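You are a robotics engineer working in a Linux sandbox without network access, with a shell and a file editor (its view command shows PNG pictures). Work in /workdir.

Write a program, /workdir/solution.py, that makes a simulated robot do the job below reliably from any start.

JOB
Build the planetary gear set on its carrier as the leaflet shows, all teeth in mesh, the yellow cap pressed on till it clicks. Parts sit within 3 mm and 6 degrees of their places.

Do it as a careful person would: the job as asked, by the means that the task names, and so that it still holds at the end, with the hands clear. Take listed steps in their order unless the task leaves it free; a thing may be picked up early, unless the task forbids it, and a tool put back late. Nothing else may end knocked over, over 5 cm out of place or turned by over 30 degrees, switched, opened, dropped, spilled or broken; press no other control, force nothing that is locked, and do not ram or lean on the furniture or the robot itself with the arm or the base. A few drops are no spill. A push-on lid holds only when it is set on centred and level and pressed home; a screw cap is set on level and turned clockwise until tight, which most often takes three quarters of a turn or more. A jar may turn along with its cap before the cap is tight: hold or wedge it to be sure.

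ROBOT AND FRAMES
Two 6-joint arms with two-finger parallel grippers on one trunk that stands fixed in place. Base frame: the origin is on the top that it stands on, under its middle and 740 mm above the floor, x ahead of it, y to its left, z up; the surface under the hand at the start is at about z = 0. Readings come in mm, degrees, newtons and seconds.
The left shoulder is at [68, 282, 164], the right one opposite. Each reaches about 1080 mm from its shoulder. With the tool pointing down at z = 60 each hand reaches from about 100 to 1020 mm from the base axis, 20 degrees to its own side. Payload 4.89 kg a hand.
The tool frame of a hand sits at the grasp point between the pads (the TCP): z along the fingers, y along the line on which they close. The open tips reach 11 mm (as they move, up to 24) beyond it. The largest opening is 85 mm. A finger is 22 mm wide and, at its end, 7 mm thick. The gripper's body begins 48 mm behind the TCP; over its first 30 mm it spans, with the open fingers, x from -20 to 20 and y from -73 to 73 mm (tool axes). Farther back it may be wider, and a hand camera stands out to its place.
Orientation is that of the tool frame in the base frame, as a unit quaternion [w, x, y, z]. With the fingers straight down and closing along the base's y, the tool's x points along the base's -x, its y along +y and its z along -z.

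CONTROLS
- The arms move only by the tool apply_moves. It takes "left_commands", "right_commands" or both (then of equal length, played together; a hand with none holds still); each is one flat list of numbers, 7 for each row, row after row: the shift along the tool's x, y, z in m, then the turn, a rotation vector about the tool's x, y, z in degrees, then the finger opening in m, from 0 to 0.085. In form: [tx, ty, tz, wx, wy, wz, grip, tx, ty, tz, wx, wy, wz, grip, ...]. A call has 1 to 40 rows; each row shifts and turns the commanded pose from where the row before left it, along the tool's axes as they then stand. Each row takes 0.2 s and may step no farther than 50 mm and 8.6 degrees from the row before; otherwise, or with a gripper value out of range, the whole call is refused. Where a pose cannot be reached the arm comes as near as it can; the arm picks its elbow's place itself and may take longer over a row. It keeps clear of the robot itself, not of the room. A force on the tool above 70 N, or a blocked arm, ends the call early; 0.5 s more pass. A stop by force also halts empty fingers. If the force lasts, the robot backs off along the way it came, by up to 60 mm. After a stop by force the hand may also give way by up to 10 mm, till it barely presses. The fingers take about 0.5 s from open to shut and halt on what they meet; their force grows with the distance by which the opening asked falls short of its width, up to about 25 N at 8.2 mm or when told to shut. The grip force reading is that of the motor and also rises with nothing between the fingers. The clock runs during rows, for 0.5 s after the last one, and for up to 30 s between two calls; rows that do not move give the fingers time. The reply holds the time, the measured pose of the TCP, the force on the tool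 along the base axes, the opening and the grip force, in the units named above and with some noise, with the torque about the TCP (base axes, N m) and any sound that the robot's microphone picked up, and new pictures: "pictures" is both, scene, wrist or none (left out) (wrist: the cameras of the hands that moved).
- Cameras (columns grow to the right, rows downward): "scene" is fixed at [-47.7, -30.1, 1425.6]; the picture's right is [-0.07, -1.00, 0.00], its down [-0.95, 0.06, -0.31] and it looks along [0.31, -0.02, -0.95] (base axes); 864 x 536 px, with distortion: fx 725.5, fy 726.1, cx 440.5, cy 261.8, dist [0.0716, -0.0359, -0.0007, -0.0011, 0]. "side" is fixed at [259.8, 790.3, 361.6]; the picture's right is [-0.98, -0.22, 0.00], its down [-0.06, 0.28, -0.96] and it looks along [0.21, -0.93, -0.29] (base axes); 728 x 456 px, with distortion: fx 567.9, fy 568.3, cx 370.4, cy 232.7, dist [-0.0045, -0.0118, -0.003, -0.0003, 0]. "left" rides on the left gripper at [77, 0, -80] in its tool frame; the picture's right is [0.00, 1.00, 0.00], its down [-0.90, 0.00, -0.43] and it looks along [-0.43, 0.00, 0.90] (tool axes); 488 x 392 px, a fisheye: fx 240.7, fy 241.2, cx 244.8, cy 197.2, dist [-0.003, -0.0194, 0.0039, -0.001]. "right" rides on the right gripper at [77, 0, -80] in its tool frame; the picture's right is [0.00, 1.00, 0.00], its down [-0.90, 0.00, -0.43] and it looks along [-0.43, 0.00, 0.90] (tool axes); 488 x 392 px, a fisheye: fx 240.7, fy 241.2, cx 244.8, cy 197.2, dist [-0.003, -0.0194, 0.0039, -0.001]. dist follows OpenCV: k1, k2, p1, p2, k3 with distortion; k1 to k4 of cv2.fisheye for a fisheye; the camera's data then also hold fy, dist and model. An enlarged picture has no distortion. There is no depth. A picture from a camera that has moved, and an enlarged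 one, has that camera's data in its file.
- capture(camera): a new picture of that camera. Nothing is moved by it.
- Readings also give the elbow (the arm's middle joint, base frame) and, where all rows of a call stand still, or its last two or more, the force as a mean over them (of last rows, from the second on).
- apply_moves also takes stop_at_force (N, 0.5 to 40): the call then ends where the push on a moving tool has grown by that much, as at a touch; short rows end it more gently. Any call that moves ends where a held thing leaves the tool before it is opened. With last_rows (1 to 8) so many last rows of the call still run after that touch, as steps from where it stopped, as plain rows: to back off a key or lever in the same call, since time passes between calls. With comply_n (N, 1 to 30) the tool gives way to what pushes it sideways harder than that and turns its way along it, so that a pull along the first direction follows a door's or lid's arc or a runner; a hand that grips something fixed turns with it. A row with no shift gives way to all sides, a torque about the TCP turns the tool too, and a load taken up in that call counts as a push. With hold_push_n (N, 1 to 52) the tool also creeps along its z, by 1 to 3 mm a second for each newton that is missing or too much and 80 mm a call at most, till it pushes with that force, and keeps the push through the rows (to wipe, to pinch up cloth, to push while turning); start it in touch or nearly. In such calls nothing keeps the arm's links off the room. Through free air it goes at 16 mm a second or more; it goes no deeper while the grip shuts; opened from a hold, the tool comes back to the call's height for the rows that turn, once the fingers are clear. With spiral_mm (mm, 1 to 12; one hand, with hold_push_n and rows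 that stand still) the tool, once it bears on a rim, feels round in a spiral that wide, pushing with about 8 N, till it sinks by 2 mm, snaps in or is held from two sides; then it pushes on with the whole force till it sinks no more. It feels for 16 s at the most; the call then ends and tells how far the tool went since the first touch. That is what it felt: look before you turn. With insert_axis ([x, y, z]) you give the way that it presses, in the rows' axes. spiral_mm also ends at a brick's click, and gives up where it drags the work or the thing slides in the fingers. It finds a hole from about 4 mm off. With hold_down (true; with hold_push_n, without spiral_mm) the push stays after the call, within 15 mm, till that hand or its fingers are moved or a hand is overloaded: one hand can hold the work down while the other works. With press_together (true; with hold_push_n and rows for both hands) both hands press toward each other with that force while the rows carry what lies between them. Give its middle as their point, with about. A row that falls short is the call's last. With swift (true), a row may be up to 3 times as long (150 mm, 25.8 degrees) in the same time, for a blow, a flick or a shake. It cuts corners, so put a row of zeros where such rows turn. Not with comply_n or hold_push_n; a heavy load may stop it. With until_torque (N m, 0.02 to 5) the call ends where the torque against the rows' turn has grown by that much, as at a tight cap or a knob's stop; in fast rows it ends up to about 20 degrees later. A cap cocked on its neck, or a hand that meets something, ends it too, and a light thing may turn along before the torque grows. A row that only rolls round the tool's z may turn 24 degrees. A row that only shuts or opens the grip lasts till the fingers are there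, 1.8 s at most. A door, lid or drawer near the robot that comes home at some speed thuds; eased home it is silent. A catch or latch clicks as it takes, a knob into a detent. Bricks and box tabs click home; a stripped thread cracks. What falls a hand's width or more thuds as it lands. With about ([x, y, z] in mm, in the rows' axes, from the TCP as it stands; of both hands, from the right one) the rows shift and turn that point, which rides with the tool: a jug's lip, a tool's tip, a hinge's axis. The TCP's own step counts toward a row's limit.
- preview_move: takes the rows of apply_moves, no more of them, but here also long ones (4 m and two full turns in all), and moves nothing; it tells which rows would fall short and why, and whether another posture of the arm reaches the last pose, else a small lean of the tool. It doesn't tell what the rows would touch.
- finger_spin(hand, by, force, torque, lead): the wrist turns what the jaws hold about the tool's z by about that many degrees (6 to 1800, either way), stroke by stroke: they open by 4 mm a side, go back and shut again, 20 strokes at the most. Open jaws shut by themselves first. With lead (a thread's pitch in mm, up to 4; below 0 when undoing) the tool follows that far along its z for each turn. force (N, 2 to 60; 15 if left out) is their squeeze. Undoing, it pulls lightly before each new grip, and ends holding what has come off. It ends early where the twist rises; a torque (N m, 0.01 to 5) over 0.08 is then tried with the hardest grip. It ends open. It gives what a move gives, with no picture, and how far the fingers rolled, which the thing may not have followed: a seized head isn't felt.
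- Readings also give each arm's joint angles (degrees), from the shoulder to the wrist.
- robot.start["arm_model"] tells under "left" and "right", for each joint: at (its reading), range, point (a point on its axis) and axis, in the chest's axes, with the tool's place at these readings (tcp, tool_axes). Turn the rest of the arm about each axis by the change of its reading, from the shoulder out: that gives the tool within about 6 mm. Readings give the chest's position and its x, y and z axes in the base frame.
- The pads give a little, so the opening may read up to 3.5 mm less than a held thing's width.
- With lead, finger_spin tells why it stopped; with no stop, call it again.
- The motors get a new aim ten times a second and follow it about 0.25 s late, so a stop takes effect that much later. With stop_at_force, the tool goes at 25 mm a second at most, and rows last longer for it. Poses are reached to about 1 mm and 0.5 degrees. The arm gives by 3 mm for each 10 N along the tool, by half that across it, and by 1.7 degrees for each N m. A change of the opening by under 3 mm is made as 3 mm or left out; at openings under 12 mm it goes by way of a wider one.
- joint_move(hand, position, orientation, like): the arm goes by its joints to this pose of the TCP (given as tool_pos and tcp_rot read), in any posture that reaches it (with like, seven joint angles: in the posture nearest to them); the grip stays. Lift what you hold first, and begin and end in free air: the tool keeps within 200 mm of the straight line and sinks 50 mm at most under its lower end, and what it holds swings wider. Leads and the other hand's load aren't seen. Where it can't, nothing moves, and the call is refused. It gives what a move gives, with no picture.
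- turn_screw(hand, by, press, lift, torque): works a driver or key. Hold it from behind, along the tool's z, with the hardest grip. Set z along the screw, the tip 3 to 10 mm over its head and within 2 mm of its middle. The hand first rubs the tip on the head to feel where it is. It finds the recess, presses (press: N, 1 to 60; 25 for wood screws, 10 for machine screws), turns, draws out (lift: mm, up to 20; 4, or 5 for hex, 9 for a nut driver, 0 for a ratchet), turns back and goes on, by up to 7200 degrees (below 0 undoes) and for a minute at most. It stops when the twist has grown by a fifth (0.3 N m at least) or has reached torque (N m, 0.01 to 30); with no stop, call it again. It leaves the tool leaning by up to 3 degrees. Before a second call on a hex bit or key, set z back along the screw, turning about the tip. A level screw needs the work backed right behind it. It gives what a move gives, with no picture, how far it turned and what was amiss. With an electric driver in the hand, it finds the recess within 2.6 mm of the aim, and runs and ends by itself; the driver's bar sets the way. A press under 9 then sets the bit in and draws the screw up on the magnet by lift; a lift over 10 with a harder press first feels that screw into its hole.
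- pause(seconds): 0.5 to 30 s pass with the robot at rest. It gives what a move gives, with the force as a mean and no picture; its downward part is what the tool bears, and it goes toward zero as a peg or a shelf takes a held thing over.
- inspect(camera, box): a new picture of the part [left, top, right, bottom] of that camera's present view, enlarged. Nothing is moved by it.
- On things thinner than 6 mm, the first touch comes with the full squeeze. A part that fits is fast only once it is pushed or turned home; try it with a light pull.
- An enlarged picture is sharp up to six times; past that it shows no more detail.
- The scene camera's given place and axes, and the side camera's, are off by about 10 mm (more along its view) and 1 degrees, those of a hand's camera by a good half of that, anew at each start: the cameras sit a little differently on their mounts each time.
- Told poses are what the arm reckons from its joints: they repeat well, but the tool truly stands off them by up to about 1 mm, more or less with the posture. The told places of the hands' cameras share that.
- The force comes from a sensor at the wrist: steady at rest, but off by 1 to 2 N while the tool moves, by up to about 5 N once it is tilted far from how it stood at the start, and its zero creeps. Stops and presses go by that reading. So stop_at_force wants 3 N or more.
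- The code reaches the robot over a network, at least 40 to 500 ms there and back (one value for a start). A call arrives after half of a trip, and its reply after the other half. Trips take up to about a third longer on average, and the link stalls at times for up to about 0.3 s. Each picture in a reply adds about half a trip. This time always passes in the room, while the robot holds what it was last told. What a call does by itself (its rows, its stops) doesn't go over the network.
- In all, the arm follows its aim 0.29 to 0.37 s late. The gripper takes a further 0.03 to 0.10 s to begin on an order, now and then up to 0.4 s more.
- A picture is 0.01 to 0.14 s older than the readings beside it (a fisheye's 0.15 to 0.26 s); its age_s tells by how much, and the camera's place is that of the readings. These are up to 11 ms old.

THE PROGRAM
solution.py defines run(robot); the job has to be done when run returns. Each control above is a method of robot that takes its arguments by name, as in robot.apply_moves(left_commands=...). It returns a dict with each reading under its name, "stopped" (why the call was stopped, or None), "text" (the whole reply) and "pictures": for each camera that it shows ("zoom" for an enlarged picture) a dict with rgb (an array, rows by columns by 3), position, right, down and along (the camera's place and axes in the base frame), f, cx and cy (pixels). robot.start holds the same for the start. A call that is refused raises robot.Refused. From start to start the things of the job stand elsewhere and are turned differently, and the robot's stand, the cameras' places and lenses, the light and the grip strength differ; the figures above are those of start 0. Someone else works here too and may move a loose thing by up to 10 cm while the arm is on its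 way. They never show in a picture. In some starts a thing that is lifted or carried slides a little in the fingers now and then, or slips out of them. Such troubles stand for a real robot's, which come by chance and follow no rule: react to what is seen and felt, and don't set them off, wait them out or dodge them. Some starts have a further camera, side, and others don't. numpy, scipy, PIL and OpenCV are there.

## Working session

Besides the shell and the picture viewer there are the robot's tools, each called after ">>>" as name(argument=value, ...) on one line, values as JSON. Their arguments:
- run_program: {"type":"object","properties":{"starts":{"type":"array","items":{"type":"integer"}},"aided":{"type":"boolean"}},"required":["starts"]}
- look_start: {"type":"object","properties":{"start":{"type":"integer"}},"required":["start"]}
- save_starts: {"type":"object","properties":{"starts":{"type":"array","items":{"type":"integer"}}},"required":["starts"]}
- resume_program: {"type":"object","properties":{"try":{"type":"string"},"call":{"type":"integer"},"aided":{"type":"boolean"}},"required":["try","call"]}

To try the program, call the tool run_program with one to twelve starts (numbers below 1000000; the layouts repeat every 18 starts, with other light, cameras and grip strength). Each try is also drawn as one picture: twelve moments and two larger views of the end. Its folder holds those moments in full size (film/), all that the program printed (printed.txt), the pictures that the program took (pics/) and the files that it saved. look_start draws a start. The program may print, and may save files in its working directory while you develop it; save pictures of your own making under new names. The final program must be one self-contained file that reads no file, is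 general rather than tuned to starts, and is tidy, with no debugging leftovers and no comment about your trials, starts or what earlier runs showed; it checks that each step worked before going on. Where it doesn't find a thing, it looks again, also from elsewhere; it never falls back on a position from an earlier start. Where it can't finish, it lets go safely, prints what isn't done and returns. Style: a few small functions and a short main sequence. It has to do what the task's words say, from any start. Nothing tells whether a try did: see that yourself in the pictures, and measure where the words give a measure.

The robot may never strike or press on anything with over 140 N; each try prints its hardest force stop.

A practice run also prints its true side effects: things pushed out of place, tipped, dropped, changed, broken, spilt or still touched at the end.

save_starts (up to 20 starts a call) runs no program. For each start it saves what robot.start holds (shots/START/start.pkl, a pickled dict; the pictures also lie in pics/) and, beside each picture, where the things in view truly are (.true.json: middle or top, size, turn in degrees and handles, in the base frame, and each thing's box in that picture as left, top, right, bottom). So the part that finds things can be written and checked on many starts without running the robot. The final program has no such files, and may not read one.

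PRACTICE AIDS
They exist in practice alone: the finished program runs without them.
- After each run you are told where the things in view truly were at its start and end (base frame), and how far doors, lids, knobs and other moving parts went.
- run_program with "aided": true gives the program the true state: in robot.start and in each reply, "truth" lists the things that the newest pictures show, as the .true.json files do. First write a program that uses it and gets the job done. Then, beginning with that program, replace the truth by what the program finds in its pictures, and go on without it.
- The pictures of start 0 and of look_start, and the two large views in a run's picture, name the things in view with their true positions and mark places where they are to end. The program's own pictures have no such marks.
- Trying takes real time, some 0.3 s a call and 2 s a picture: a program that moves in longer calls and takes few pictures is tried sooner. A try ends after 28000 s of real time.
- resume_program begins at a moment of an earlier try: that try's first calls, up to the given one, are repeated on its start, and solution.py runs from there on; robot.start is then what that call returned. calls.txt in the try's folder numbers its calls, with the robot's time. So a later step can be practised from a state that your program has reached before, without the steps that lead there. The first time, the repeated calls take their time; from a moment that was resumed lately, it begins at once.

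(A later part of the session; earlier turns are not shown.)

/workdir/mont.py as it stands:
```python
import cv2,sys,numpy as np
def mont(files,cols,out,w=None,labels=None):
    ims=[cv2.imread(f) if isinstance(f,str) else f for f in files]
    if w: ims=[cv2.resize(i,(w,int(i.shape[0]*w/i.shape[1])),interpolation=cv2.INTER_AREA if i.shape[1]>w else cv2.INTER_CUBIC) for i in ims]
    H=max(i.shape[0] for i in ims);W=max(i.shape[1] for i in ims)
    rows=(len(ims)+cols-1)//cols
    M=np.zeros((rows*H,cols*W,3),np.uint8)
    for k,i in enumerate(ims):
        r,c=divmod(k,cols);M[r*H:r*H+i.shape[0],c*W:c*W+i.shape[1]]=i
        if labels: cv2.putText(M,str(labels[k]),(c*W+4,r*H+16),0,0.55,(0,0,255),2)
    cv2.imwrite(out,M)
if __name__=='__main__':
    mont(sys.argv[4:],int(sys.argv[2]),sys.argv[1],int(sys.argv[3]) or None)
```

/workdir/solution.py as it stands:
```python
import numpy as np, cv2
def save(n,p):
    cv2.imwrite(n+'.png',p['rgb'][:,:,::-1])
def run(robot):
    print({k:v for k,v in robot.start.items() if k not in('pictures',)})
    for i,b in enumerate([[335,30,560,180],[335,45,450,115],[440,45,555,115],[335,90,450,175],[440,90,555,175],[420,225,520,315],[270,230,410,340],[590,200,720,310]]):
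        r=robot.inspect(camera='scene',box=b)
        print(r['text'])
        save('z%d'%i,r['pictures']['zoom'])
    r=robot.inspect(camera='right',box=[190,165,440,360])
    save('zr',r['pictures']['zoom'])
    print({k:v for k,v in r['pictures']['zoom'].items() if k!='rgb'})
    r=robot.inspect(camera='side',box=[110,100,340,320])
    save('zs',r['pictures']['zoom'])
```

View /workdir/v/a.png

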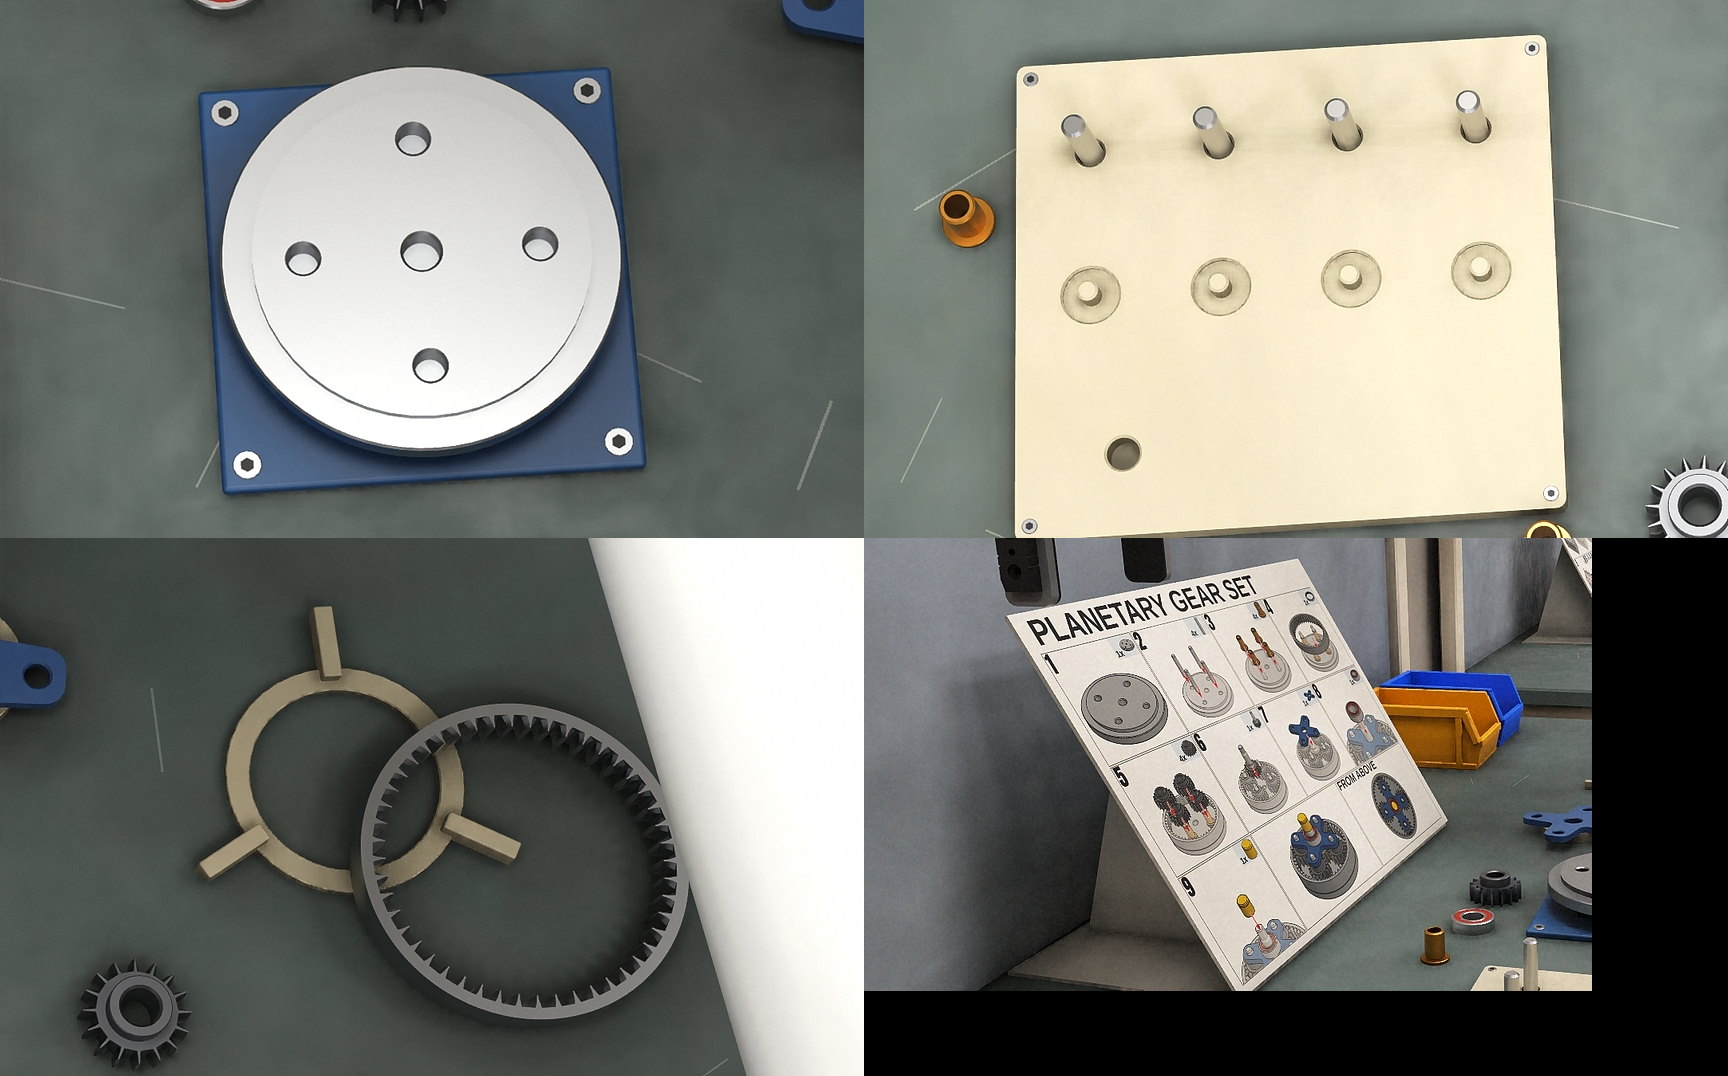

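View /workdir/v/s0.png

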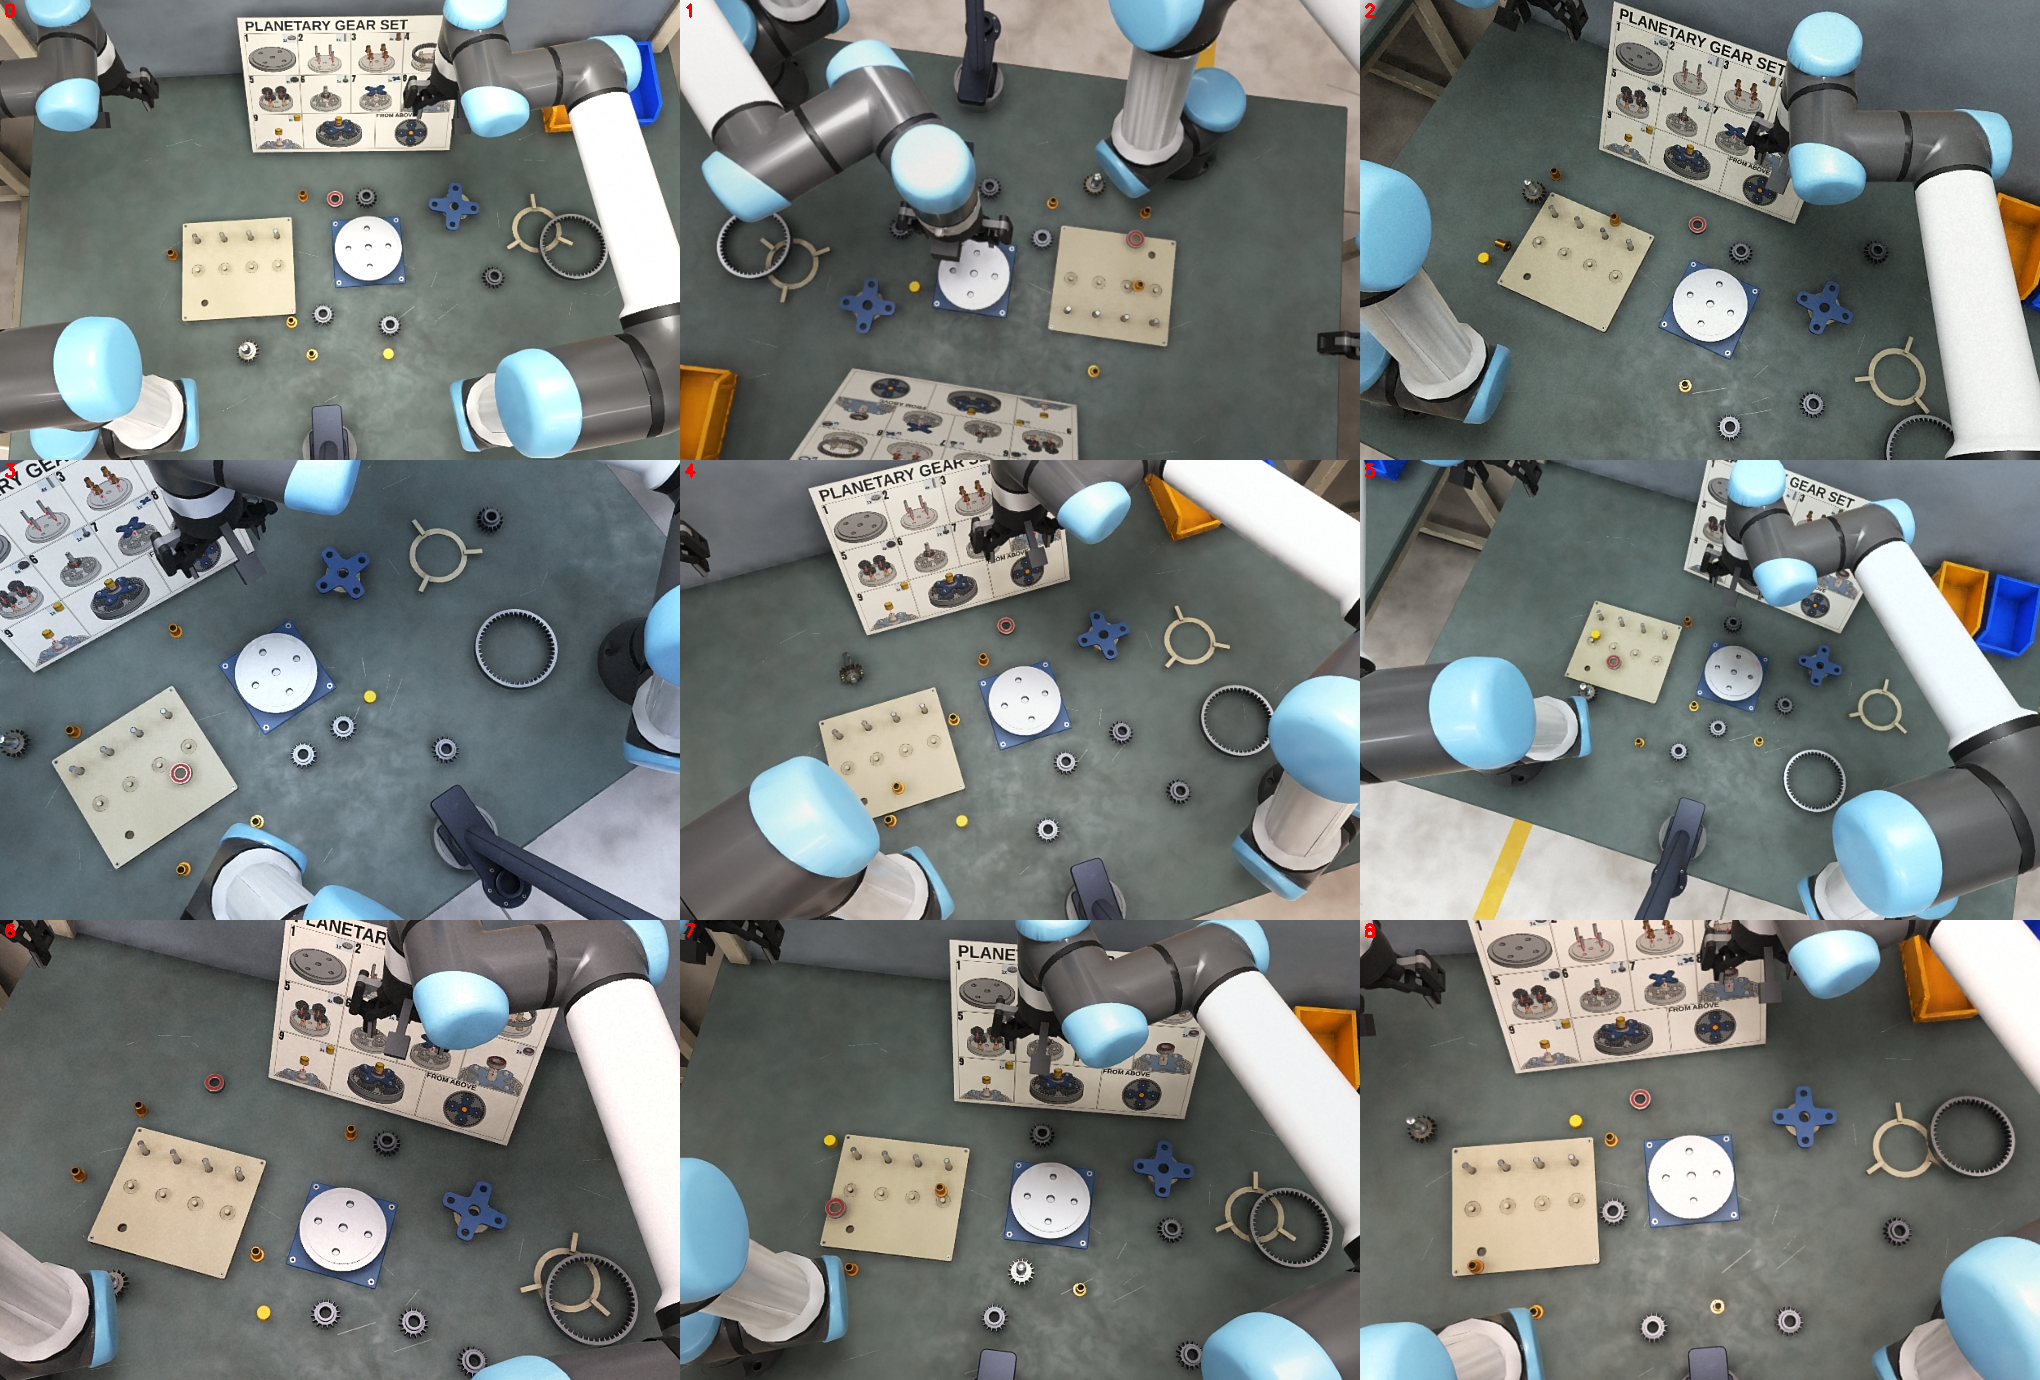

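View /workdir/v/s1.png

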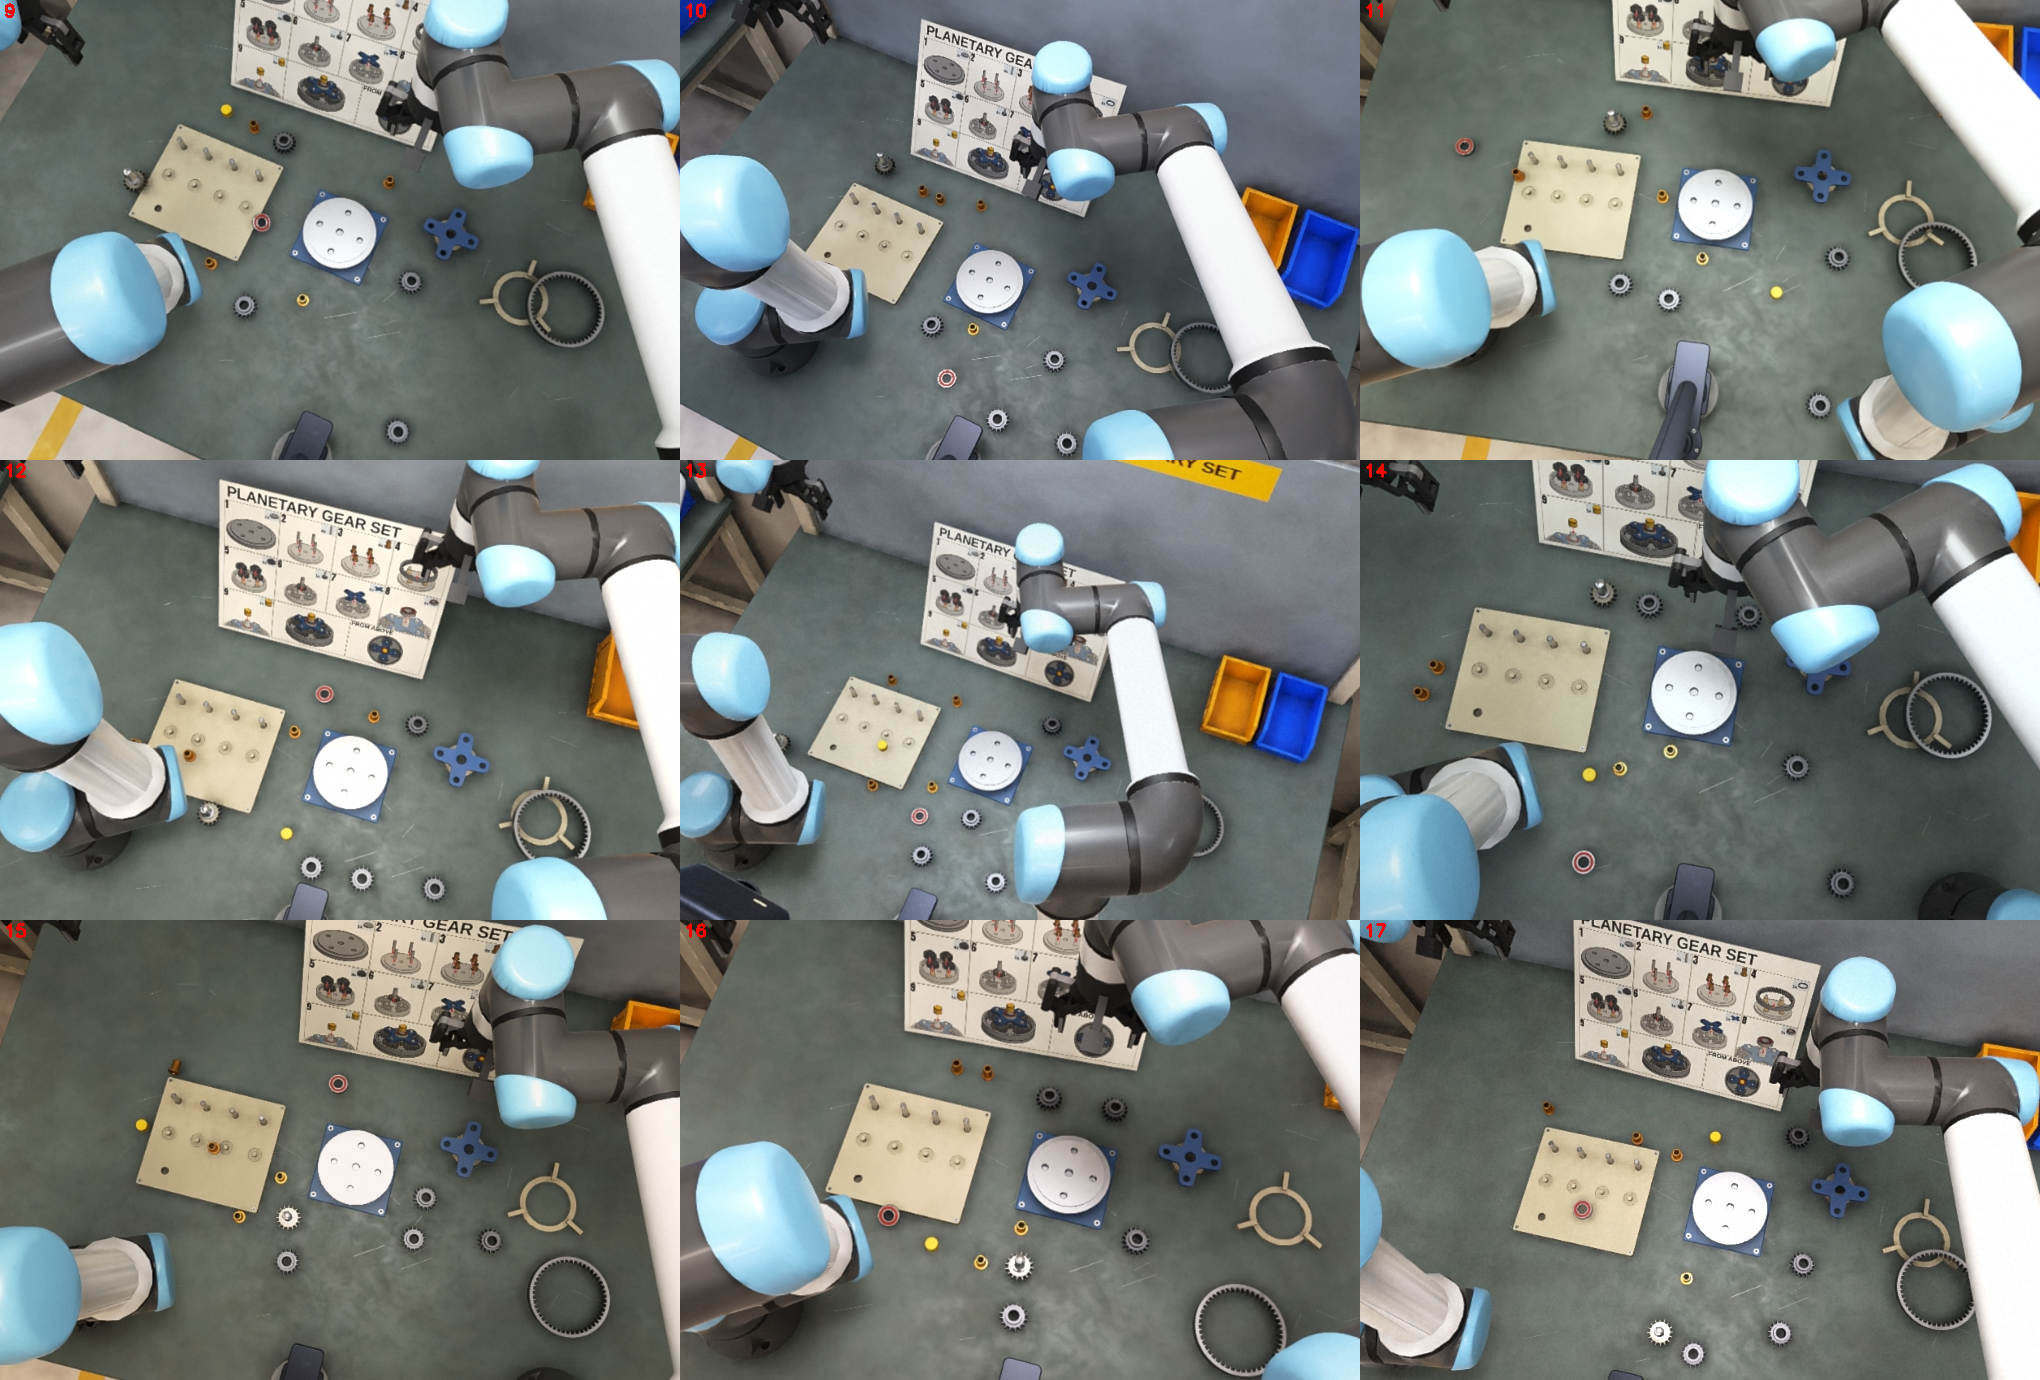

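```bash
cd /workdir; python3 - <<'EOF'
import json,pickle,glob
for s in range(18):
    T={}
    for f in glob.glob(f'shots/{s}/pics/*.true.json'):
        for t in json.load(open(f))['things']:
            T[(t['name'],tuple(t['centre']))]=t
    st=pickle.load(open(f'shots/{s}/start.pkl','rb'))
    print('== ',s,list(st['pictures']),'L',st['left_tool_pos'],'R',st['right_tool_pos'],'cam',st['pictures']['scene']['position'],st['pictures']['scene']['f'],st['pictures']['scene']['rgb'].shape, st['chest position'])
    by={}
    for (n,c),t in sorted(T.items()):
        by.setdefault(n,[]).append('(%d,%d,%d%s%s)'%(*c,' T%d'%t['tilt'] if t['tilt'] else '',' y%d'%t['yaw'] if n in('carrier plate',) else ''))
    print('  ','; '.join(n.split()[0][:6]+n.split()[-1][:3]+' '+''.join(v) for n,v in by.items()))
EOF
```

```text
==  0 ['scene', 'right', 'left', 'side'] L [576.9, 315.3, 317.8] R [512.5, -229.4, 357.9] cam [ -47.7  -30.1 1425.6] 725.5 (536, 864, 3) [0.2, 0.0, 164.2]
   ballbea (503,-40,5); carriepla (468,-284,13 y-100); flangebus (181,25,12)(248,62,12)(403,299,12)(514,27,12); planetgea (228,-132,11)(258,-1,11)(313,-348,11)(501,-105,11); planetpin (427,84,26)(427,138,26)(427,192,26)(427,246,26); ringgea (366,-514,11 T2); sungea (193,148,36)
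==  1 ['scene', 'right', 'left', 'side'] L [462.0, 618.1, 312.6] R [384.4, 51.4, 352.7] cam [ 568.7  159.4 1177.5] 621.3 (536, 864, 3) [0.1, -0.0, 164.1]
   ballbea (272,348,17); carriepla (470,-140,13 y-90); flangebus (213,364,12)(219,180,12)(362,363,24)(531,298,12); planetgea (137,-72,11)(206,53,11)(294,169,11)(311,-107,11); planetpin (427,234,26)(427,288,26)(427,342,26)(427,396,26); ringgea (382,-374,11 T2); sungea (175,256,36)
==  2 ['scene', 'right', 'left', 'side'] L [648.6, 414.5, 274.6] R [558.3, -48.4, 294.8] cam [  97.6 -108.6 1137.3] 634.4 (536, 864, 3) [-0.1, 0.1, 163.9]
   ballbea (524,90,5); carriepla (470,-190,13 y-90); flangebus (239,-18,12)(333,408,9 T99)(463,235,24)(505,390,12); planetgea (207,-117,11)(302,-232,11)(506,-9,11)(614,-241,11); planetpin (427,184,26)(427,238,26)(427,292,26)(427,346,26); ringgea (302,-434,9); sungea (449,402,36)
==  3 ['scene', 'right', 'left', 'side'] L [429.0, 468.2, 346.7] R [466.0, 90.0, 345.2] cam [  97.   179.5 1127.2] 682.4 (536, 864, 3) [-0.1, -0.2, 164.0]
   ballbea (333,316,17); carriepla (472,-92,13 y-89); flangebus (202,258,12)(205,392,12)(491,425,12)(546,200,12); planetgea (127,-60,11)(249,138,11)(251,58,11)(412,-361,11); planetpin (427,284,26)(427,338,26)(427,392,26)(427,446,26); ringgea (199,-257,9); sungea (521,507,36)
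==  4 ['scene', 'right', 'left', 'side'] L [629.1, 460.1, 326.2] R [559.4, -42.6, 269.5] cam [  52.6  119.4 1162.2] 631.7 (536, 864, 3) [-0.1, -0.1, 164.0]
   ballbea (549,-14,5); carriepla (470,-190,13 y-90); flangebus (250,297,12)(300,268,24)(396,137,12)(494,49,12); planetgea (140,-216,11)(147,34,11)(253,-37,11)(276,-155,11); planetpin (427,184,26)(427,238,26)(427,292,26)(427,346,26); ringgea (231,-369,9); sungea (552,296,18 T109)
==  5 ['scene', 'right', 'left', 'side'] L [490.9, 478.2, 349.6] R [473.4, 36.8, 258.6] cam [   5.   -10.8 1062.5] 477.5 (536, 864, 3) [0.0, -0.1, 164.0]
   ballbea (329,278,17); carriepla (470,-190,13 y-90); flangebus (166,159,12)(251,-101,12)(286,66,12)(484,145,12); planetgea (173,66,11)(252,-3,11)(351,-136,11)(512,37,11); planetpin (427,184,26)(427,238,26)(427,292,26)(427,346,26); ringgea (202,-242,9); sungea (239,308,36)
==  6 ['scene', 'right', 'left', 'side'] L [563.7, 526.6, 283.6] R [560.4, -32.3, 320.3] cam [  41.6  -79.4 1094.2] 725.5 (536, 864, 3) [-0.1, -0.0, 164.0]
   ballbea (583,285,5); carriepla (476,-190,13 y-99); flangebus (315,119,12)(362,436,12)(500,386,12)(556,35,12); planetgea (249,-236,11)(255,-10,11)(279,-139,11)(554,-27,11); planetpin (427,184,26)(427,238,26)(427,292,26)(427,346,26); ringgea (387,-385,11 T2); sungea (209,308,36)
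==  7 ['scene', 'right', 'left', 'side'] L [559.6, 430.1, 321.1] R [474.4, -17.4, 293.1] cam [ 5.0000e-01 -3.8200e+01  1.1253e+03] 674.0 (536, 864, 3) [0.1, -0.0, 164.1]
   ballbea (279,313,17); carriepla (420,-240,13 y-90); flangebus (162,312,12)(181,267,12)(194,-115,12)(332,140,24); planetgea (112,-299,11)(130,19,11)(313,-259,11)(460,-22,11); planetpin (377,134,26)(377,188,26)(377,242,26)(377,296,26); ringgea (341,-455,11 T2); sungea (207,-15,36)
==  8 ['scene', 'right', 'left', 'side'] L [532.4, 357.2, 293.1] R [551.5, -103.7, 267.9] cam [  79.5   17.4 1142.2] 725.5 (536, 864, 3) [-0.0, -0.1, 164.0]
   ballbea (477,73,5); carriepla (423,-193,13 y-95); flangebus (132,-24,12)(148,254,12)(224,340,24)(412,125,12); planetgea (101,-131,11)(109,77,11)(224,-318,11)(292,127,11); planetpin (377,184,26)(377,238,26)(377,292,26)(377,346,26); ringgea (366,-457,14 T5); sungea (450,420,36)
==  9 ['scene', 'right', 'left', 'side'] L [405.0, 588.3, 290.9] R [474.6, 9.9, 332.2] cam [  82.6  -22.9 1129. ] 624.2 (536, 864, 3) [-0.2, -0.0, 164.1]
   ballbea (348,245,13 T31); carriepla (470,-90,13 y-90); flangebus (241,297,12)(247,113,12)(521,55,12)(522,342,12); planetgea (104,-131,11)(194,204,11)(356,-55,11)(515,274,11); planetpin (427,284,26)(427,338,26)(427,392,26)(427,446,26); ringgea (420,-327,11 T2); sungea (326,493,36)
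==  10 ['scene', 'right', 'left', 'side'] L [512.8, 543.6, 342.0] R [473.1, 38.5, 258.6] cam [   3.1 -122.5 1110.3] 570.8 (536, 864, 3) [-0.1, 0.1, 163.9]
   ballbea (130,88,5); carriepla (420,-90,13 y-90); flangebus (237,88,12)(464,288,12)(465,331,12)(489,200,12); planetgea (104,-33,11)(121,-165,11)(208,164,11)(250,-83,11); planetpin (377,284,26)(377,338,26)(377,392,26)(377,446,26); ringgea (380,-342,14 T5); sungea (479,433,36)
==  11 ['scene', 'right', 'left', 'side'] L [462.4, 447.7, 355.0] R [474.6, -11.8, 261.7] cam [ -33.2  -27.4 1119.8] 631.7 (536, 864, 3) [0.1, 0.1, 164.0]
   ballbea (390,485,5); carriepla (421,-190,13 y-90); flangebus (236,10,12)(343,100,12)(344,370,24)(508,157,12); planetgea (9,-221,11)(152,58,11)(168,149,11)(270,-232,11); planetpin (377,184,26)(377,238,26)(377,292,26)(377,346,26); ringgea (290,-404,11 T2); sungea (471,211,36)
==  12 ['scene', 'right', 'left', 'side'] L [555.2, 573.6, 331.2] R [554.5, -84.6, 308.8] cam [  29.8  -49.3 1183.3] 626.4 (536, 864, 3) [0.1, -0.1, 164.1]
   ballbea (422,92,5); carriepla (370,-190,13 y-90); flangebus (224,400,12)(231,294,24)(333,124,12)(406,-12,12); planetgea (105,18,11)(112,-72,11)(133,-197,11)(413,-95,11); planetpin (327,184,26)(327,238,26)(327,292,26)(327,346,26); ringgea (293,-370,15 T5); sungea (142,221,36)
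==  13 ['scene', 'right', 'left', 'side'] L [623.9, 482.4, 358.0] R [559.8, -34.4, 278.8] cam [-113.6 -267.2 1454.9] 725.5 (536, 864, 3) [-0.1, -0.2, 163.9]
   ballbea (224,94,5); carriepla (470,-190,13 y-90); flangebus (250,216,12)(292,96,12)(493,287,12)(497,128,12); planetgea (150,55,11)(154,-106,11)(258,-8,11)(517,-93,11); planetpin (427,184,26)(427,238,26)(427,292,26)(427,346,26); ringgea (409,-434,11 T2); sungea (262,439,36)
==  14 ['scene', 'right', 'left', 'side'] L [462.7, 464.4, 280.9] R [387.9, 13.8, 337.8] cam [  90.    14.3 1132.3] 722.1 (536, 864, 3) [0.0, 0.1, 163.9]
   ballbea (48,171,5); carriepla (420,-140,13 y-90); flangebus (198,145,12)(239,71,12)(262,478,12)(309,465,12); planetgea (84,-223,11)(248,-130,11)(472,149,11)(481,-16,11); planetpin (377,234,26)(377,288,26)(377,342,26)(377,396,26); ringgea (370,-353,14 T4); sungea (473,225,36)
==  15 ['scene', 'right', 'left', 'side'] L [545.2, 484.3, 361.1] R [544.4, -135.1, 284.9] cam [ 202.8  -19.2 1194. ] 660.7 (536, 864, 3) [-0.1, 0.1, 163.8]
   ballbea (533,70,5); carriepla (470,-190,13 y-90); flangebus (250,182,12)(337,128,12)(358,258,24)(489,371,9 T99); planetgea (195,77,11)(288,-130,11)(319,-264,11)(365,-135,11); planetpin (427,184,26)(427,238,26)(427,292,26)(427,346,26); ringgea (259,-413,9); sungea (269,94,36)
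==  16 ['scene', 'right', 'left', 'side'] L [452.5, 540.1, 347.8] R [474.7, 7.9, 319.7] cam [ -32.2    2.2 1089.2] 704.5 (536, 864, 3) [-0.1, -0.1, 164.2]
   ballbea (250,264,12 T25); carriepla (470,-190,13 y-90); flangebus (213,102,12)(283,54,12)(538,234,12)(541,179,12); planetgea (143,31,11)(308,-129,11)(520,63,11)(528,-51,11); planetpin (427,184,26)(427,238,26)(427,292,26)(427,346,26); ringgea (210,-307,9); sungea (218,41,36)
==  17 ['scene', 'right', 'left', 'side'] L [637.4, 367.5, 307.7] R [525.8, -194.3, 264.0] cam [ 100.  -109.3 1150.1] 634.9 (536, 864, 3) [-0.0, -0.2, 164.1]
   ballbea (325,162,17); carriepla (465,-291,13 y-88); flangebus (247,-51,12)(468,20,12)(484,102,12)(506,285,12); planetgea (124,-92,11)(191,-231,11)(317,-248,11)(554,-198,11); planetpin (427,84,26)(427,138,26)(427,192,26)(427,246,26); ringgea (325,-481,14 T5); sungea (146,-29,36)
```

```bash
cd /workdir; mkdir -p dev; cat > dev/lib0.py <<'EOF'
import numpy as np, cv2, pickle, time
from scipy.spatial.transform import Rotation as Rot
np.set_printoptions(precision=2,suppress=True,linewidth=200)
DOWN=np.diag([-1.,1,-1])
def Rz(a): return Rot.from_euler('z',a,degrees=True).as_matrix()
def Ry(a): return Rot.from_euler('y',a,degrees=True).as_matrix()
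def Rx(a): return Rot.from_euler('x',a,degrees=True).as_matrix()
class Hand:
    def __init__(s,robot,side):
        s.robot=robot;s.side=side;s.grip=85.;s.read(robot.start);s.n=0
    def read(s,r):
        s.r=r
        s.p=np.array(r[s.side+'_tool_pos'],float);q=r[s.side+'_tcp_rot']
        s.R=Rot.from_quat([*q[1:],q[0]]).as_matrix()
        s.F=np.array(r[s.side+'_wrist_force']);s.open=r[s.side+'_opening']
        return r
    def rows(s,p,R,grip,step=45,turn=8):
        n=max(1,int(np.ceil(max(np.linalg.norm(p-s.p)/step,np.degrees(Rot.from_matrix(s.R.T@R).magnitude())/turn))))
        w=Rot.from_matrix(s.R.T@R).as_rotvec()/n;Rk=s.R;out=[]
        for k in range(n):
            out+=[*(Rk.T@(p-s.p)/n/1000),*np.degrees(w),grip/1000];Rk=Rk@Rot.from_rotvec(w).as_matrix()
        return out
    def go(s,p=None,R=None,grip=None,step=45,still=0,**kw):
        p=s.p if p is None else np.array(p,float);R=s.R if R is None else R
        if grip is not None:s.grip=grip
        rows=s.rows(p,R,s.grip,step)+[0,0,0,0,0,0,s.grip/1000]*still
        r=s.read(s.robot.apply_moves(**{s.side+'_commands':[float(v) for v in rows]},**kw))
        print(s.side,'t',r['time_s'],'p',s.p,'err',s.p-p,'rerr %.2f'%np.degrees(Rot.from_matrix(s.R.T@R).magnitude()),'F',s.F,'open',s.open,r['stopped'] or '')
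        return r
    def px(s,X):
        c=s.robot.start['pictures'][s.side]
        q=np.array([[0,1,0],[-.9033,0,-.429],[-.429,0,.9033]])@(s.R.T@(X-s.p)-[77,0,-80])
        th=np.arctan2(np.hypot(q[0],q[1]),q[2]);k=c['dist'];d=th*(1+k[0]*th**2+k[1]*th**4+k[2]*th**6+k[3]*th**8)
        return np.array([c['cx'],c['cy']])+c['f']*d*q[:2]/np.hypot(q[0],q[1]),np.linalg.norm(q),c['f']
    def zoom(s,X,rad,name):
        u,d,f=s.px(np.array(X,float));h=f*rad/d
        box=[int(max(0,u[0]-h*1.24)),int(max(0,u[1]-h)),int(min(487,u[0]+h*1.24)),int(min(391,u[1]+h))]
        r=s.robot.inspect(camera=s.side,box=box);z=r['pictures']['zoom']
        print(name,box,r['text'],z['f'],z['cx'],z['cy'],z['rgb'].shape)
        cv2.imwrite(name+'.png',z['rgb'][:,:,::-1]);pickle.dump((z,s.p,s.R),open(name+'.pkl','wb'))
        return z
    def cap(s,name,cam=None):
        r=s.robot.capture(camera=cam or s.side);z=r['pictures'][cam or s.side]
        cv2.imwrite(name+'.png',z['rgb'][:,:,::-1]);pickle.dump((z,s.p,s.R),open(name+'.pkl','wb'))
def campose(X,d,R,dirn):
    "tool position that puts the camera d from X along dirn"
    dirn=np.array(dirn,float);dirn/=np.linalg.norm(dirn)
    return np.array(X)+d*dirn-R@[77,0,-80]
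EOF
cat > dev/e1.py <<'EOF'
def run(robot):
    L=Hand(robot,'left');Rr=Hand(robot,'right')
    print(robot.start['text'] if 'text' in robot.start else '')
    print(robot.start.keys())
    r=Rr.go([380,-350,300],DOWN);print(r['text']);print(r.keys())
    things={'pin':([427,138,30],30),'bush':([403,299,12],22),'sun':([193,148,36],45),'planet':([258,-1,11],28),'bearing':([503,-40,5],22),'cap':([175,-128,8],22),'carrier':([390,-100,20],85)}
    for n,(X,rad) in things.items():
        X=np.array(X,float)
        R=DOWN if X[0]<450 else Rz(-90)@DOWN
        p=campose(X,190-X[2],R,[0,0,1]);L.go(p+[0,0,30],R);L.go(p,R,still=1)
        L.zoom(X,rad,n+'_top')
        if X[0]<300: R=Rz(-60)@DOWN
        p=X.copy();p[2]=max(X[2]*2+40,60)
        p+=R@[-25,0,0]*-1
        L.go(p,R,still=1);L.zoom(X,rad,n+'_obl')
        if n=='carrier':L.cap('full')
        L.go(L.p+[0,0,60])
    L.go([400,300,250],DOWN)
    for n,(X,rad) in {'plate':([468,-284,13],60),'ring':([366,-514,11],78)}.items():
        X=np.array(X,float);R=DOWN
        p=campose(X,190-X[2],R,[0,0,1]);Rr.go(p+[0,0,30],R);Rr.go(p,R,still=1)
        Rr.zoom(X,rad,n+'_top')
        p=X.copy();p[2]=70
        Rr.go(p,R,still=1);Rr.zoom(X,rad,n+'_obl');Rr.go(Rr.p+[0,0,60])
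    Rr.go([400,-400,250],DOWN)
    for i,b in enumerate([[335,45,450,115],[440,45,555,115],[335,90,450,175],[440,90,555,175]]):
        cv2.imwrite('leaf%d.png'%i,robot.inspect(camera='scene',box=b)['pictures']['zoom']['rgb'][:,:,::-1])
    for i,b in enumerate([[490,300,600,380],[310,255,420,325],[470,255,580,325]]):
        z=robot.inspect(camera='side',box=b)['pictures']['zoom'];pickle.dump(z,open('side%d.pkl'%i,'wb'))
        cv2.imwrite('side%d.png'%i,z['rgb'][:,:,::-1])
EOF
cat dev/lib0.py dev/e1.py > solution.py
```

```text
(no output)
```

>>> run_program(starts=[0], aided=true)

```text
start 0: the program ran to its end; ended at 75 s after 65 calls; force stops 0; side effects: none; picture: runs/003_start0/film.png
truly, at the start (base frame, mm): planet pin middle [427.0, 246.0, 26.0], turned -90.0 degrees; flanged bush middle [403.0, 299.0, 12.0], turned 151.0 degrees; planet gear middle [501.0, -105.0, 11.0], turned 164.0 degrees; planet pin middle [427.0, 192.0, 26.0], turned -90.0 degrees; flanged bush middle [514.0, 27.0, 12.0], turned -74.0 degrees; planet gear middle [228.0, -132.0, 11.0], turned -2.0 degrees; planet pin middle [427.0, 138.0, 26.0], turned -90.0 degrees; flanged bush middle [181.0, 25.0, 12.0], turned 95.0 degrees; planet gear middle [313.0, -348.0, 11.0], turned -140.0 degrees; planet pin middle [427.0, 84.0, 26.0], turned -90.0 degrees; flanged bush middle [248.0, 62.0, 12.0], turned -112.0 degrees; planet gear middle [258.0, -1.0, 11.0], turned -165.0 degrees; ring gear middle [366.0, -514.0, 11.0], turned -146.0 degrees; sun gear middle [193.0, 148.0, 36.0], turned 118.0 degrees; carrier plate middle [468.0, -284.0, 13.0], turned -100.0 degrees; ball bearing middle [503.0, -40.0, 5.0], turned 11.0 degrees
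truly, at the end (base frame, mm): planet pin middle [427.0, 246.0, 26.0], turned -90.0 degrees; flanged bush middle [403.0, 299.0, 12.0], turned 151.0 degrees; planet gear middle [501.0, -105.0, 11.0], turned 164.0 degrees; planet pin middle [427.0, 192.0, 26.0], turned -90.0 degrees; flanged bush middle [514.0, 27.0, 12.0], turned -74.0 degrees; planet gear middle [228.0, -132.0, 11.0], turned -2.0 degrees; planet pin middle [427.0, 138.0, 26.0], turned -90.0 degrees; flanged bush middle [181.0, 25.0, 12.0], turned 95.0 degrees; planet gear middle [313.0, -348.0, 11.0], turned -140.0 degrees; planet pin middle [427.0, 84.0, 26.0], turned -90.0 degrees; flanged bush middle [248.0, 62.0, 12.0], turned -112.0 degrees; planet gear middle [258.0, -1.0, 11.0], turned -165.0 degrees; ring gear middle [366.0, -514.0, 11.0], turned -146.0 degrees; sun gear middle [193.0, 148.0, 36.0], turned 118.0 degrees; carrier plate middle [468.0, -284.0, 13.0], turned -100.0 degrees; ball bearing middle [503.0, -40.0, 5.0], turned 11.0 degrees
t t 43.1 p [ 252.6 -128.1  109.7] err [ 0.6 -0.1 -0.3] rerr 0.49 F [-0.2 -0.2  0.8] open 85.2 
cap_top [208, 61, 280, 119] 5.97 times; it has an f, cx and cy of its own 1438.0 249.3 946.8 (488, 488, 3)
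left t 46.0 p [ 162.2 -107.1   59.7] err [-0.3  -0.75 -0.3 ] rerr 0.16 F [ 0.2 -0.2  0.6] open 85.2 
cap_obl [206, 216, 285, 280] 5.87 times; it has an f, cx and cy of its own 1412.7 239.5 -66.5 (488, 488, 3)
left t 47.6 p [ 161.4 -106.6  119.1] err [-0.8  0.5 -0.6] rerr 0.27 F [-0.4  0.5  0. ] open 85.2 
left t 50.0 p [467.8 -99.2 140.2] err [0.8 0.8 0.2] rerr 0.49 F [-0.4  0.4 -0.3] open 85.2 
left t 51.3 p [466.7 -99.6 110.2] err [-0.3  0.4  0.2] rerr 0.50 F [-0.3  0.1  1. ] open 85.2 
carrier_top [94, 0, 393, 210] 0.96 times; it has an f, cx and cy of its own 230.8 247.3 398.1 (488, 488, 3)
left t 53.2 p [ 365.2 -100.7   80. ] err [ 0.2 -0.7  0. ] rerr 0.23 F [0.2 0.  0.5] open 85.2 
carrier_obl [99, 123, 392, 359] 1.15 times; it has an f, cx and cy of its own 277.0 242.1 160.3 (488, 488, 3)
left t 55.1 p [ 365.1 -100.6  140. ] err [-0.1  0.1  0. ] rerr 0.11 F [-0.6  0.1 -0.2] open 85.2 
left t 57.9 p [400.6 299.  251.4] err [ 0.6 -1.   1.4] rerr 0.20 F [-0.7 -0.2 -0.4] open 85.2 
right t 60.2 p [ 543.9 -284.2  138.4] err [-1.1 -0.2 -1.6] rerr 0.43 F [0.4 0.  0.2] open 85.2 
right t 61.4 p [ 545.2 -284.1  111.2] err [ 0.2 -0.1  1.2] rerr 0.50 F [0.8 0.4 0.2] open 85.2 
plate_top [144, 8, 345, 171] 1.71 times; it has an f, cx and cy of its own 411.4 244.7 495.5 (488, 488, 3)
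right t 63.2 p [ 467.6 -283.4   69.4] err [-0.4  0.6 -0.6] rerr 0.34 F [0.6 0.1 0. ] open 85.2 
plate_obl [129, 122, 358, 306] 1.81 times; it has an f, cx and cy of its own 434.5 247.1 204.4 (488, 488, 3)
right t 64.7 p [ 468.  -283.1  129.8] err [0.4 0.3 0.4] rerr 0.00 F [ 0.3  0.1 -0.2] open 85.2 
right t 66.8 p [ 443.  -514.5  139.8] err [ 0.  -0.5 -0.2] rerr 0.34 F [0.4 0.2 0.2] open 85.2 
right t 68.0 p [ 443.7 -514.5  110.3] err [ 0.7 -0.5  0.3] rerr 0.36 F [0.4 0.1 0.4] open 85.2 
ring_top [115, 0, 374, 194] 1.19 times; it has an f, cx and cy of its own 286.3 244.6 431.3 (488, 488, 3)
right t 69.8 p [ 365.8 -513.7   69.1] err [-0.2  0.3 -0.9] rerr 0.49 F [0.6 0.1 0.2] open 85.2 
ring_obl [97, 93, 391, 331] 1.24 times; it has an f, cx and cy of its own 299.3 245.6 213.9 (488, 488, 3)
right t 71.4 p [ 365.6 -513.5  129.4] err [-0.2  0.2  0.3] rerr 0.11 F [ 0.7  0.1 -0.2] open 85.2 
right t 73.3 p [ 400.8 -400.3  250.5] err [ 0.8 -0.3  0.5] rerr 0.16 F [ 0.2  0.  -0.2] open 85.2
```

```bash
cd /workdir; R=runs/003_start0; head -60 $R/printed.txt | cut -c1-400; python3 mont.py v/a.png 4 0 $R/{pin,bush,sun,planet}_top.png $R/{pin,bush,sun,planet}_obl.png $R/{bearing,cap,plate,ring}_top.png $R/{bearing,cap,plate,ring}_obl.png; python3 mont.py v/b.png 3 0 $R/side?.png $R/carrier_top.png $R/carrier_obl.png $R/full.png;  python3 mont.py v/c.png 2 0 $R/leaf?.png
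```

```text
time_s: 0.0
left_tool_pos: [576.9, 315.3, 317.8]
left_tcp_rot: [0.0, 0.0, 1.0, 0.0]
left_wrist_force: [0.0, 0.0, 0.0]
left_moment: [0.0, 0.0, 0.0]
left_opening: 85.2
left_gripper_force: 0.3
left_joint angles: [-3.3, 2.6, 0.0, 91.6, 94.2, 90.0, -3.3]
left_elbow: [79.9, 414.1, 588.8]
right_tool_pos: [512.5, -229.4, 357.9]
right_tcp_rot: [0.001, 0.001, 1.0, 0.0]
right_wrist_force: [0.0, 0.0, 0.0]
right_moment: [0.0, 0.0, 0.0]
right_opening: 85.2
right_gripper_force: 0.1
right_joint angles: [7.0, -2.7, 0.0, 91.0, 88.5, 90.0, 7.1]
right_elbow: [40.0, -415.1, 589.0]
chest position: [0.2, 0.0, 164.2]
chest axes: [[1.0, 0.0, 0.0], [0.0, 1.0, 0.0], [0.0, 0.0, 1.0]]
dict_keys(['stopped', 'text', 'time_s', 'left_tool_pos', 'left_tcp_rot', 'left_wrist_force', 'left_moment', 'left_opening', 'left_gripper_force', 'left_joint angles', 'left_elbow', 'right_tool_pos', 'right_tcp_rot', 'right_wrist_force', 'right_moment', 'right_opening', 'right_gripper_force', 'right_joint angles', 'right_elbow', 'chest position', 'chest axes', 'truth', 'pictures', 'arm_model'])
right t 1.8 p [ 380.  -349.8  299.9] err [ 0.   0.2 -0.1] rerr 0.28 F [0.3 0.  0.3] open 85.2 
time_s: 1.8
left_tool_pos: [576.9, 315.2, 317.8]
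left_tcp_rot: [0.0, 0.001, 1.0, 0.0]
left_wrist_force: [0.4, 0.0, -0.2]
left_moment: [0.0, 0.05, 0.0]
left_opening: 85.2
left_gripper_force: 0.1
left_joint angles: [-3.3, 2.6, 0.0, 91.6, 94.1, 90.0, -3.3]
left_elbow: [79.9, 414.1, 588.8]
right_tool_pos: [380.0, -349.8, 299.9]
right_tcp_rot: [0.002, 0.001, 1.0, 0.001]
right_wrist_force: [0.3, 0.0, 0.3]
right_moment: [0.0, 0.03, 0.0]
right_opening: 85.2
right_gripper_force: 0.1
right_joint angles: [-11.9, -27.2, 0.0, 117.2, 90.2, 89.8, -11.8]
right_elbow: [-128.9, -373.0, 542.2]
right joints allow a turn about the tool's z of: [180.0, -160.0]
chest position: [0.2, 0.0, 164.2]
chest axes: [[1.0, -0.0001, 0.0], [0.0001, 1.0, 0.0], [0.0, 0.0, 1.0]]
dict_keys(['stopped', 'text', 'time_s', 'left_tool_pos', 'left_tcp_rot', 'left_wrist_force', 'left_moment', 'left_opening', 'left_gripper_force', 'left_joint angles', 'left_elbow', 'right_tool_pos', 'right_tcp_rot', 'right_wrist_force', 'right_moment', 'right_opening', 'right_gripper_force', 'right_joint angles', 'right_elbow', "right joints allow a turn about the tool's z of", 'chest position', '
left t 4.0 p [503.6 137.1 139.8] err [-0.4 -0.9 -0.2] rerr 0.20 F [-0.1  0.6  0.2] open 85.2 
left t 5.3 p [504.6 138.2 110.6] err [0.6 0.2 0.6] rerr 0.00 F [-0.3  0.3  0.8] open 85.2 
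pin_top [188, 44, 300, 134] 3.64 times; it has an f, cx and cy of its own 876.8 247.5 694.3 (488, 488, 3)
left t 7.2 p [402.5 137.9 100.1] err [ 0.5 -0.1  0.1] rerr 0.00 F [0.1 0.6 0.4] open 85.2 
pin_obl [195, 193, 294, 273] 4.70 times; it has an f, cx and cy of its own 1130.5 245.4 67.3 (488, 488, 3)
left t 8.8 p [401.2 137.8 159.8] err [-1.3 -0.1 -0.3] rerr 0.00 F [-0.1  0.1 -0.5] open 85.2 
left t 10.6 p [480.6 299.6 139.5] err [ 0.6  0.6 -0.5] rerr 0.28 F [-0.6 -0.2  0.5] open 85.2 
left t 11.9 p [480.6 298.6 110.4] err [ 0.6 -0.4  0.4] rerr 0.11 F [-0.3 -0.2  0.4] open 85.2 
bush_top [208, 60, 281, 119] 5.87 times; it has an f, cx and cy of its own 1412.7 245.8 938.7 (488, 488, 3)
left t 13.9 p [377.9 299.   63.7] err [-0.1  0.  -0.3] rerr 0.49 F [0.  0.3 0.9] open 85.2 
bush_obl [205, 217, 284, 280] 5.87 times; it has an f, cx and cy of its own 1412.7 245.8 -69.7 (488, 488, 3)
left t 15.4 p [377.5 298.  123.1] err [-0.4 -1.  -0.6] rerr 0.11 F [-0.3  0.5 -0.1] open 85.2 
left t 17.3 p [270.1 148.9 139.2] err [ 0.1  0.9 -0.8] rerr 0.32 F [ 0.   1.1 -0.4] open 85.2 
left t 18.6 p [269.6 148.1 110.8] err [-0.4  0.1  0.8] rerr 0.34 F [-0.2  0.3  0.7] open 85.2 
sun_top [158, 22, 331, 161] 2.14 times; it has an f, cx and cy of its own 515.1 244.7 529.5 (488, 488, 3)
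left t 21.6 p [180.8 169.6 111.4] err [ 0.3  -0.05 -0.6 ] rerr 0.36 F [ 0.1 -0.4  0.5] open 85.2 
sun_obl [172, 171, 316, 287] 3.12 times; it has an f, cx and cy of its own 750.8 246.7 134.3 (488, 488, 3)
left t 23.2 p [180.9 169.5 172.2] err [ 0.1 -0.1  0.8] rerr 0.19 F [-0.6  0.  -0.3] open 85.2 
```

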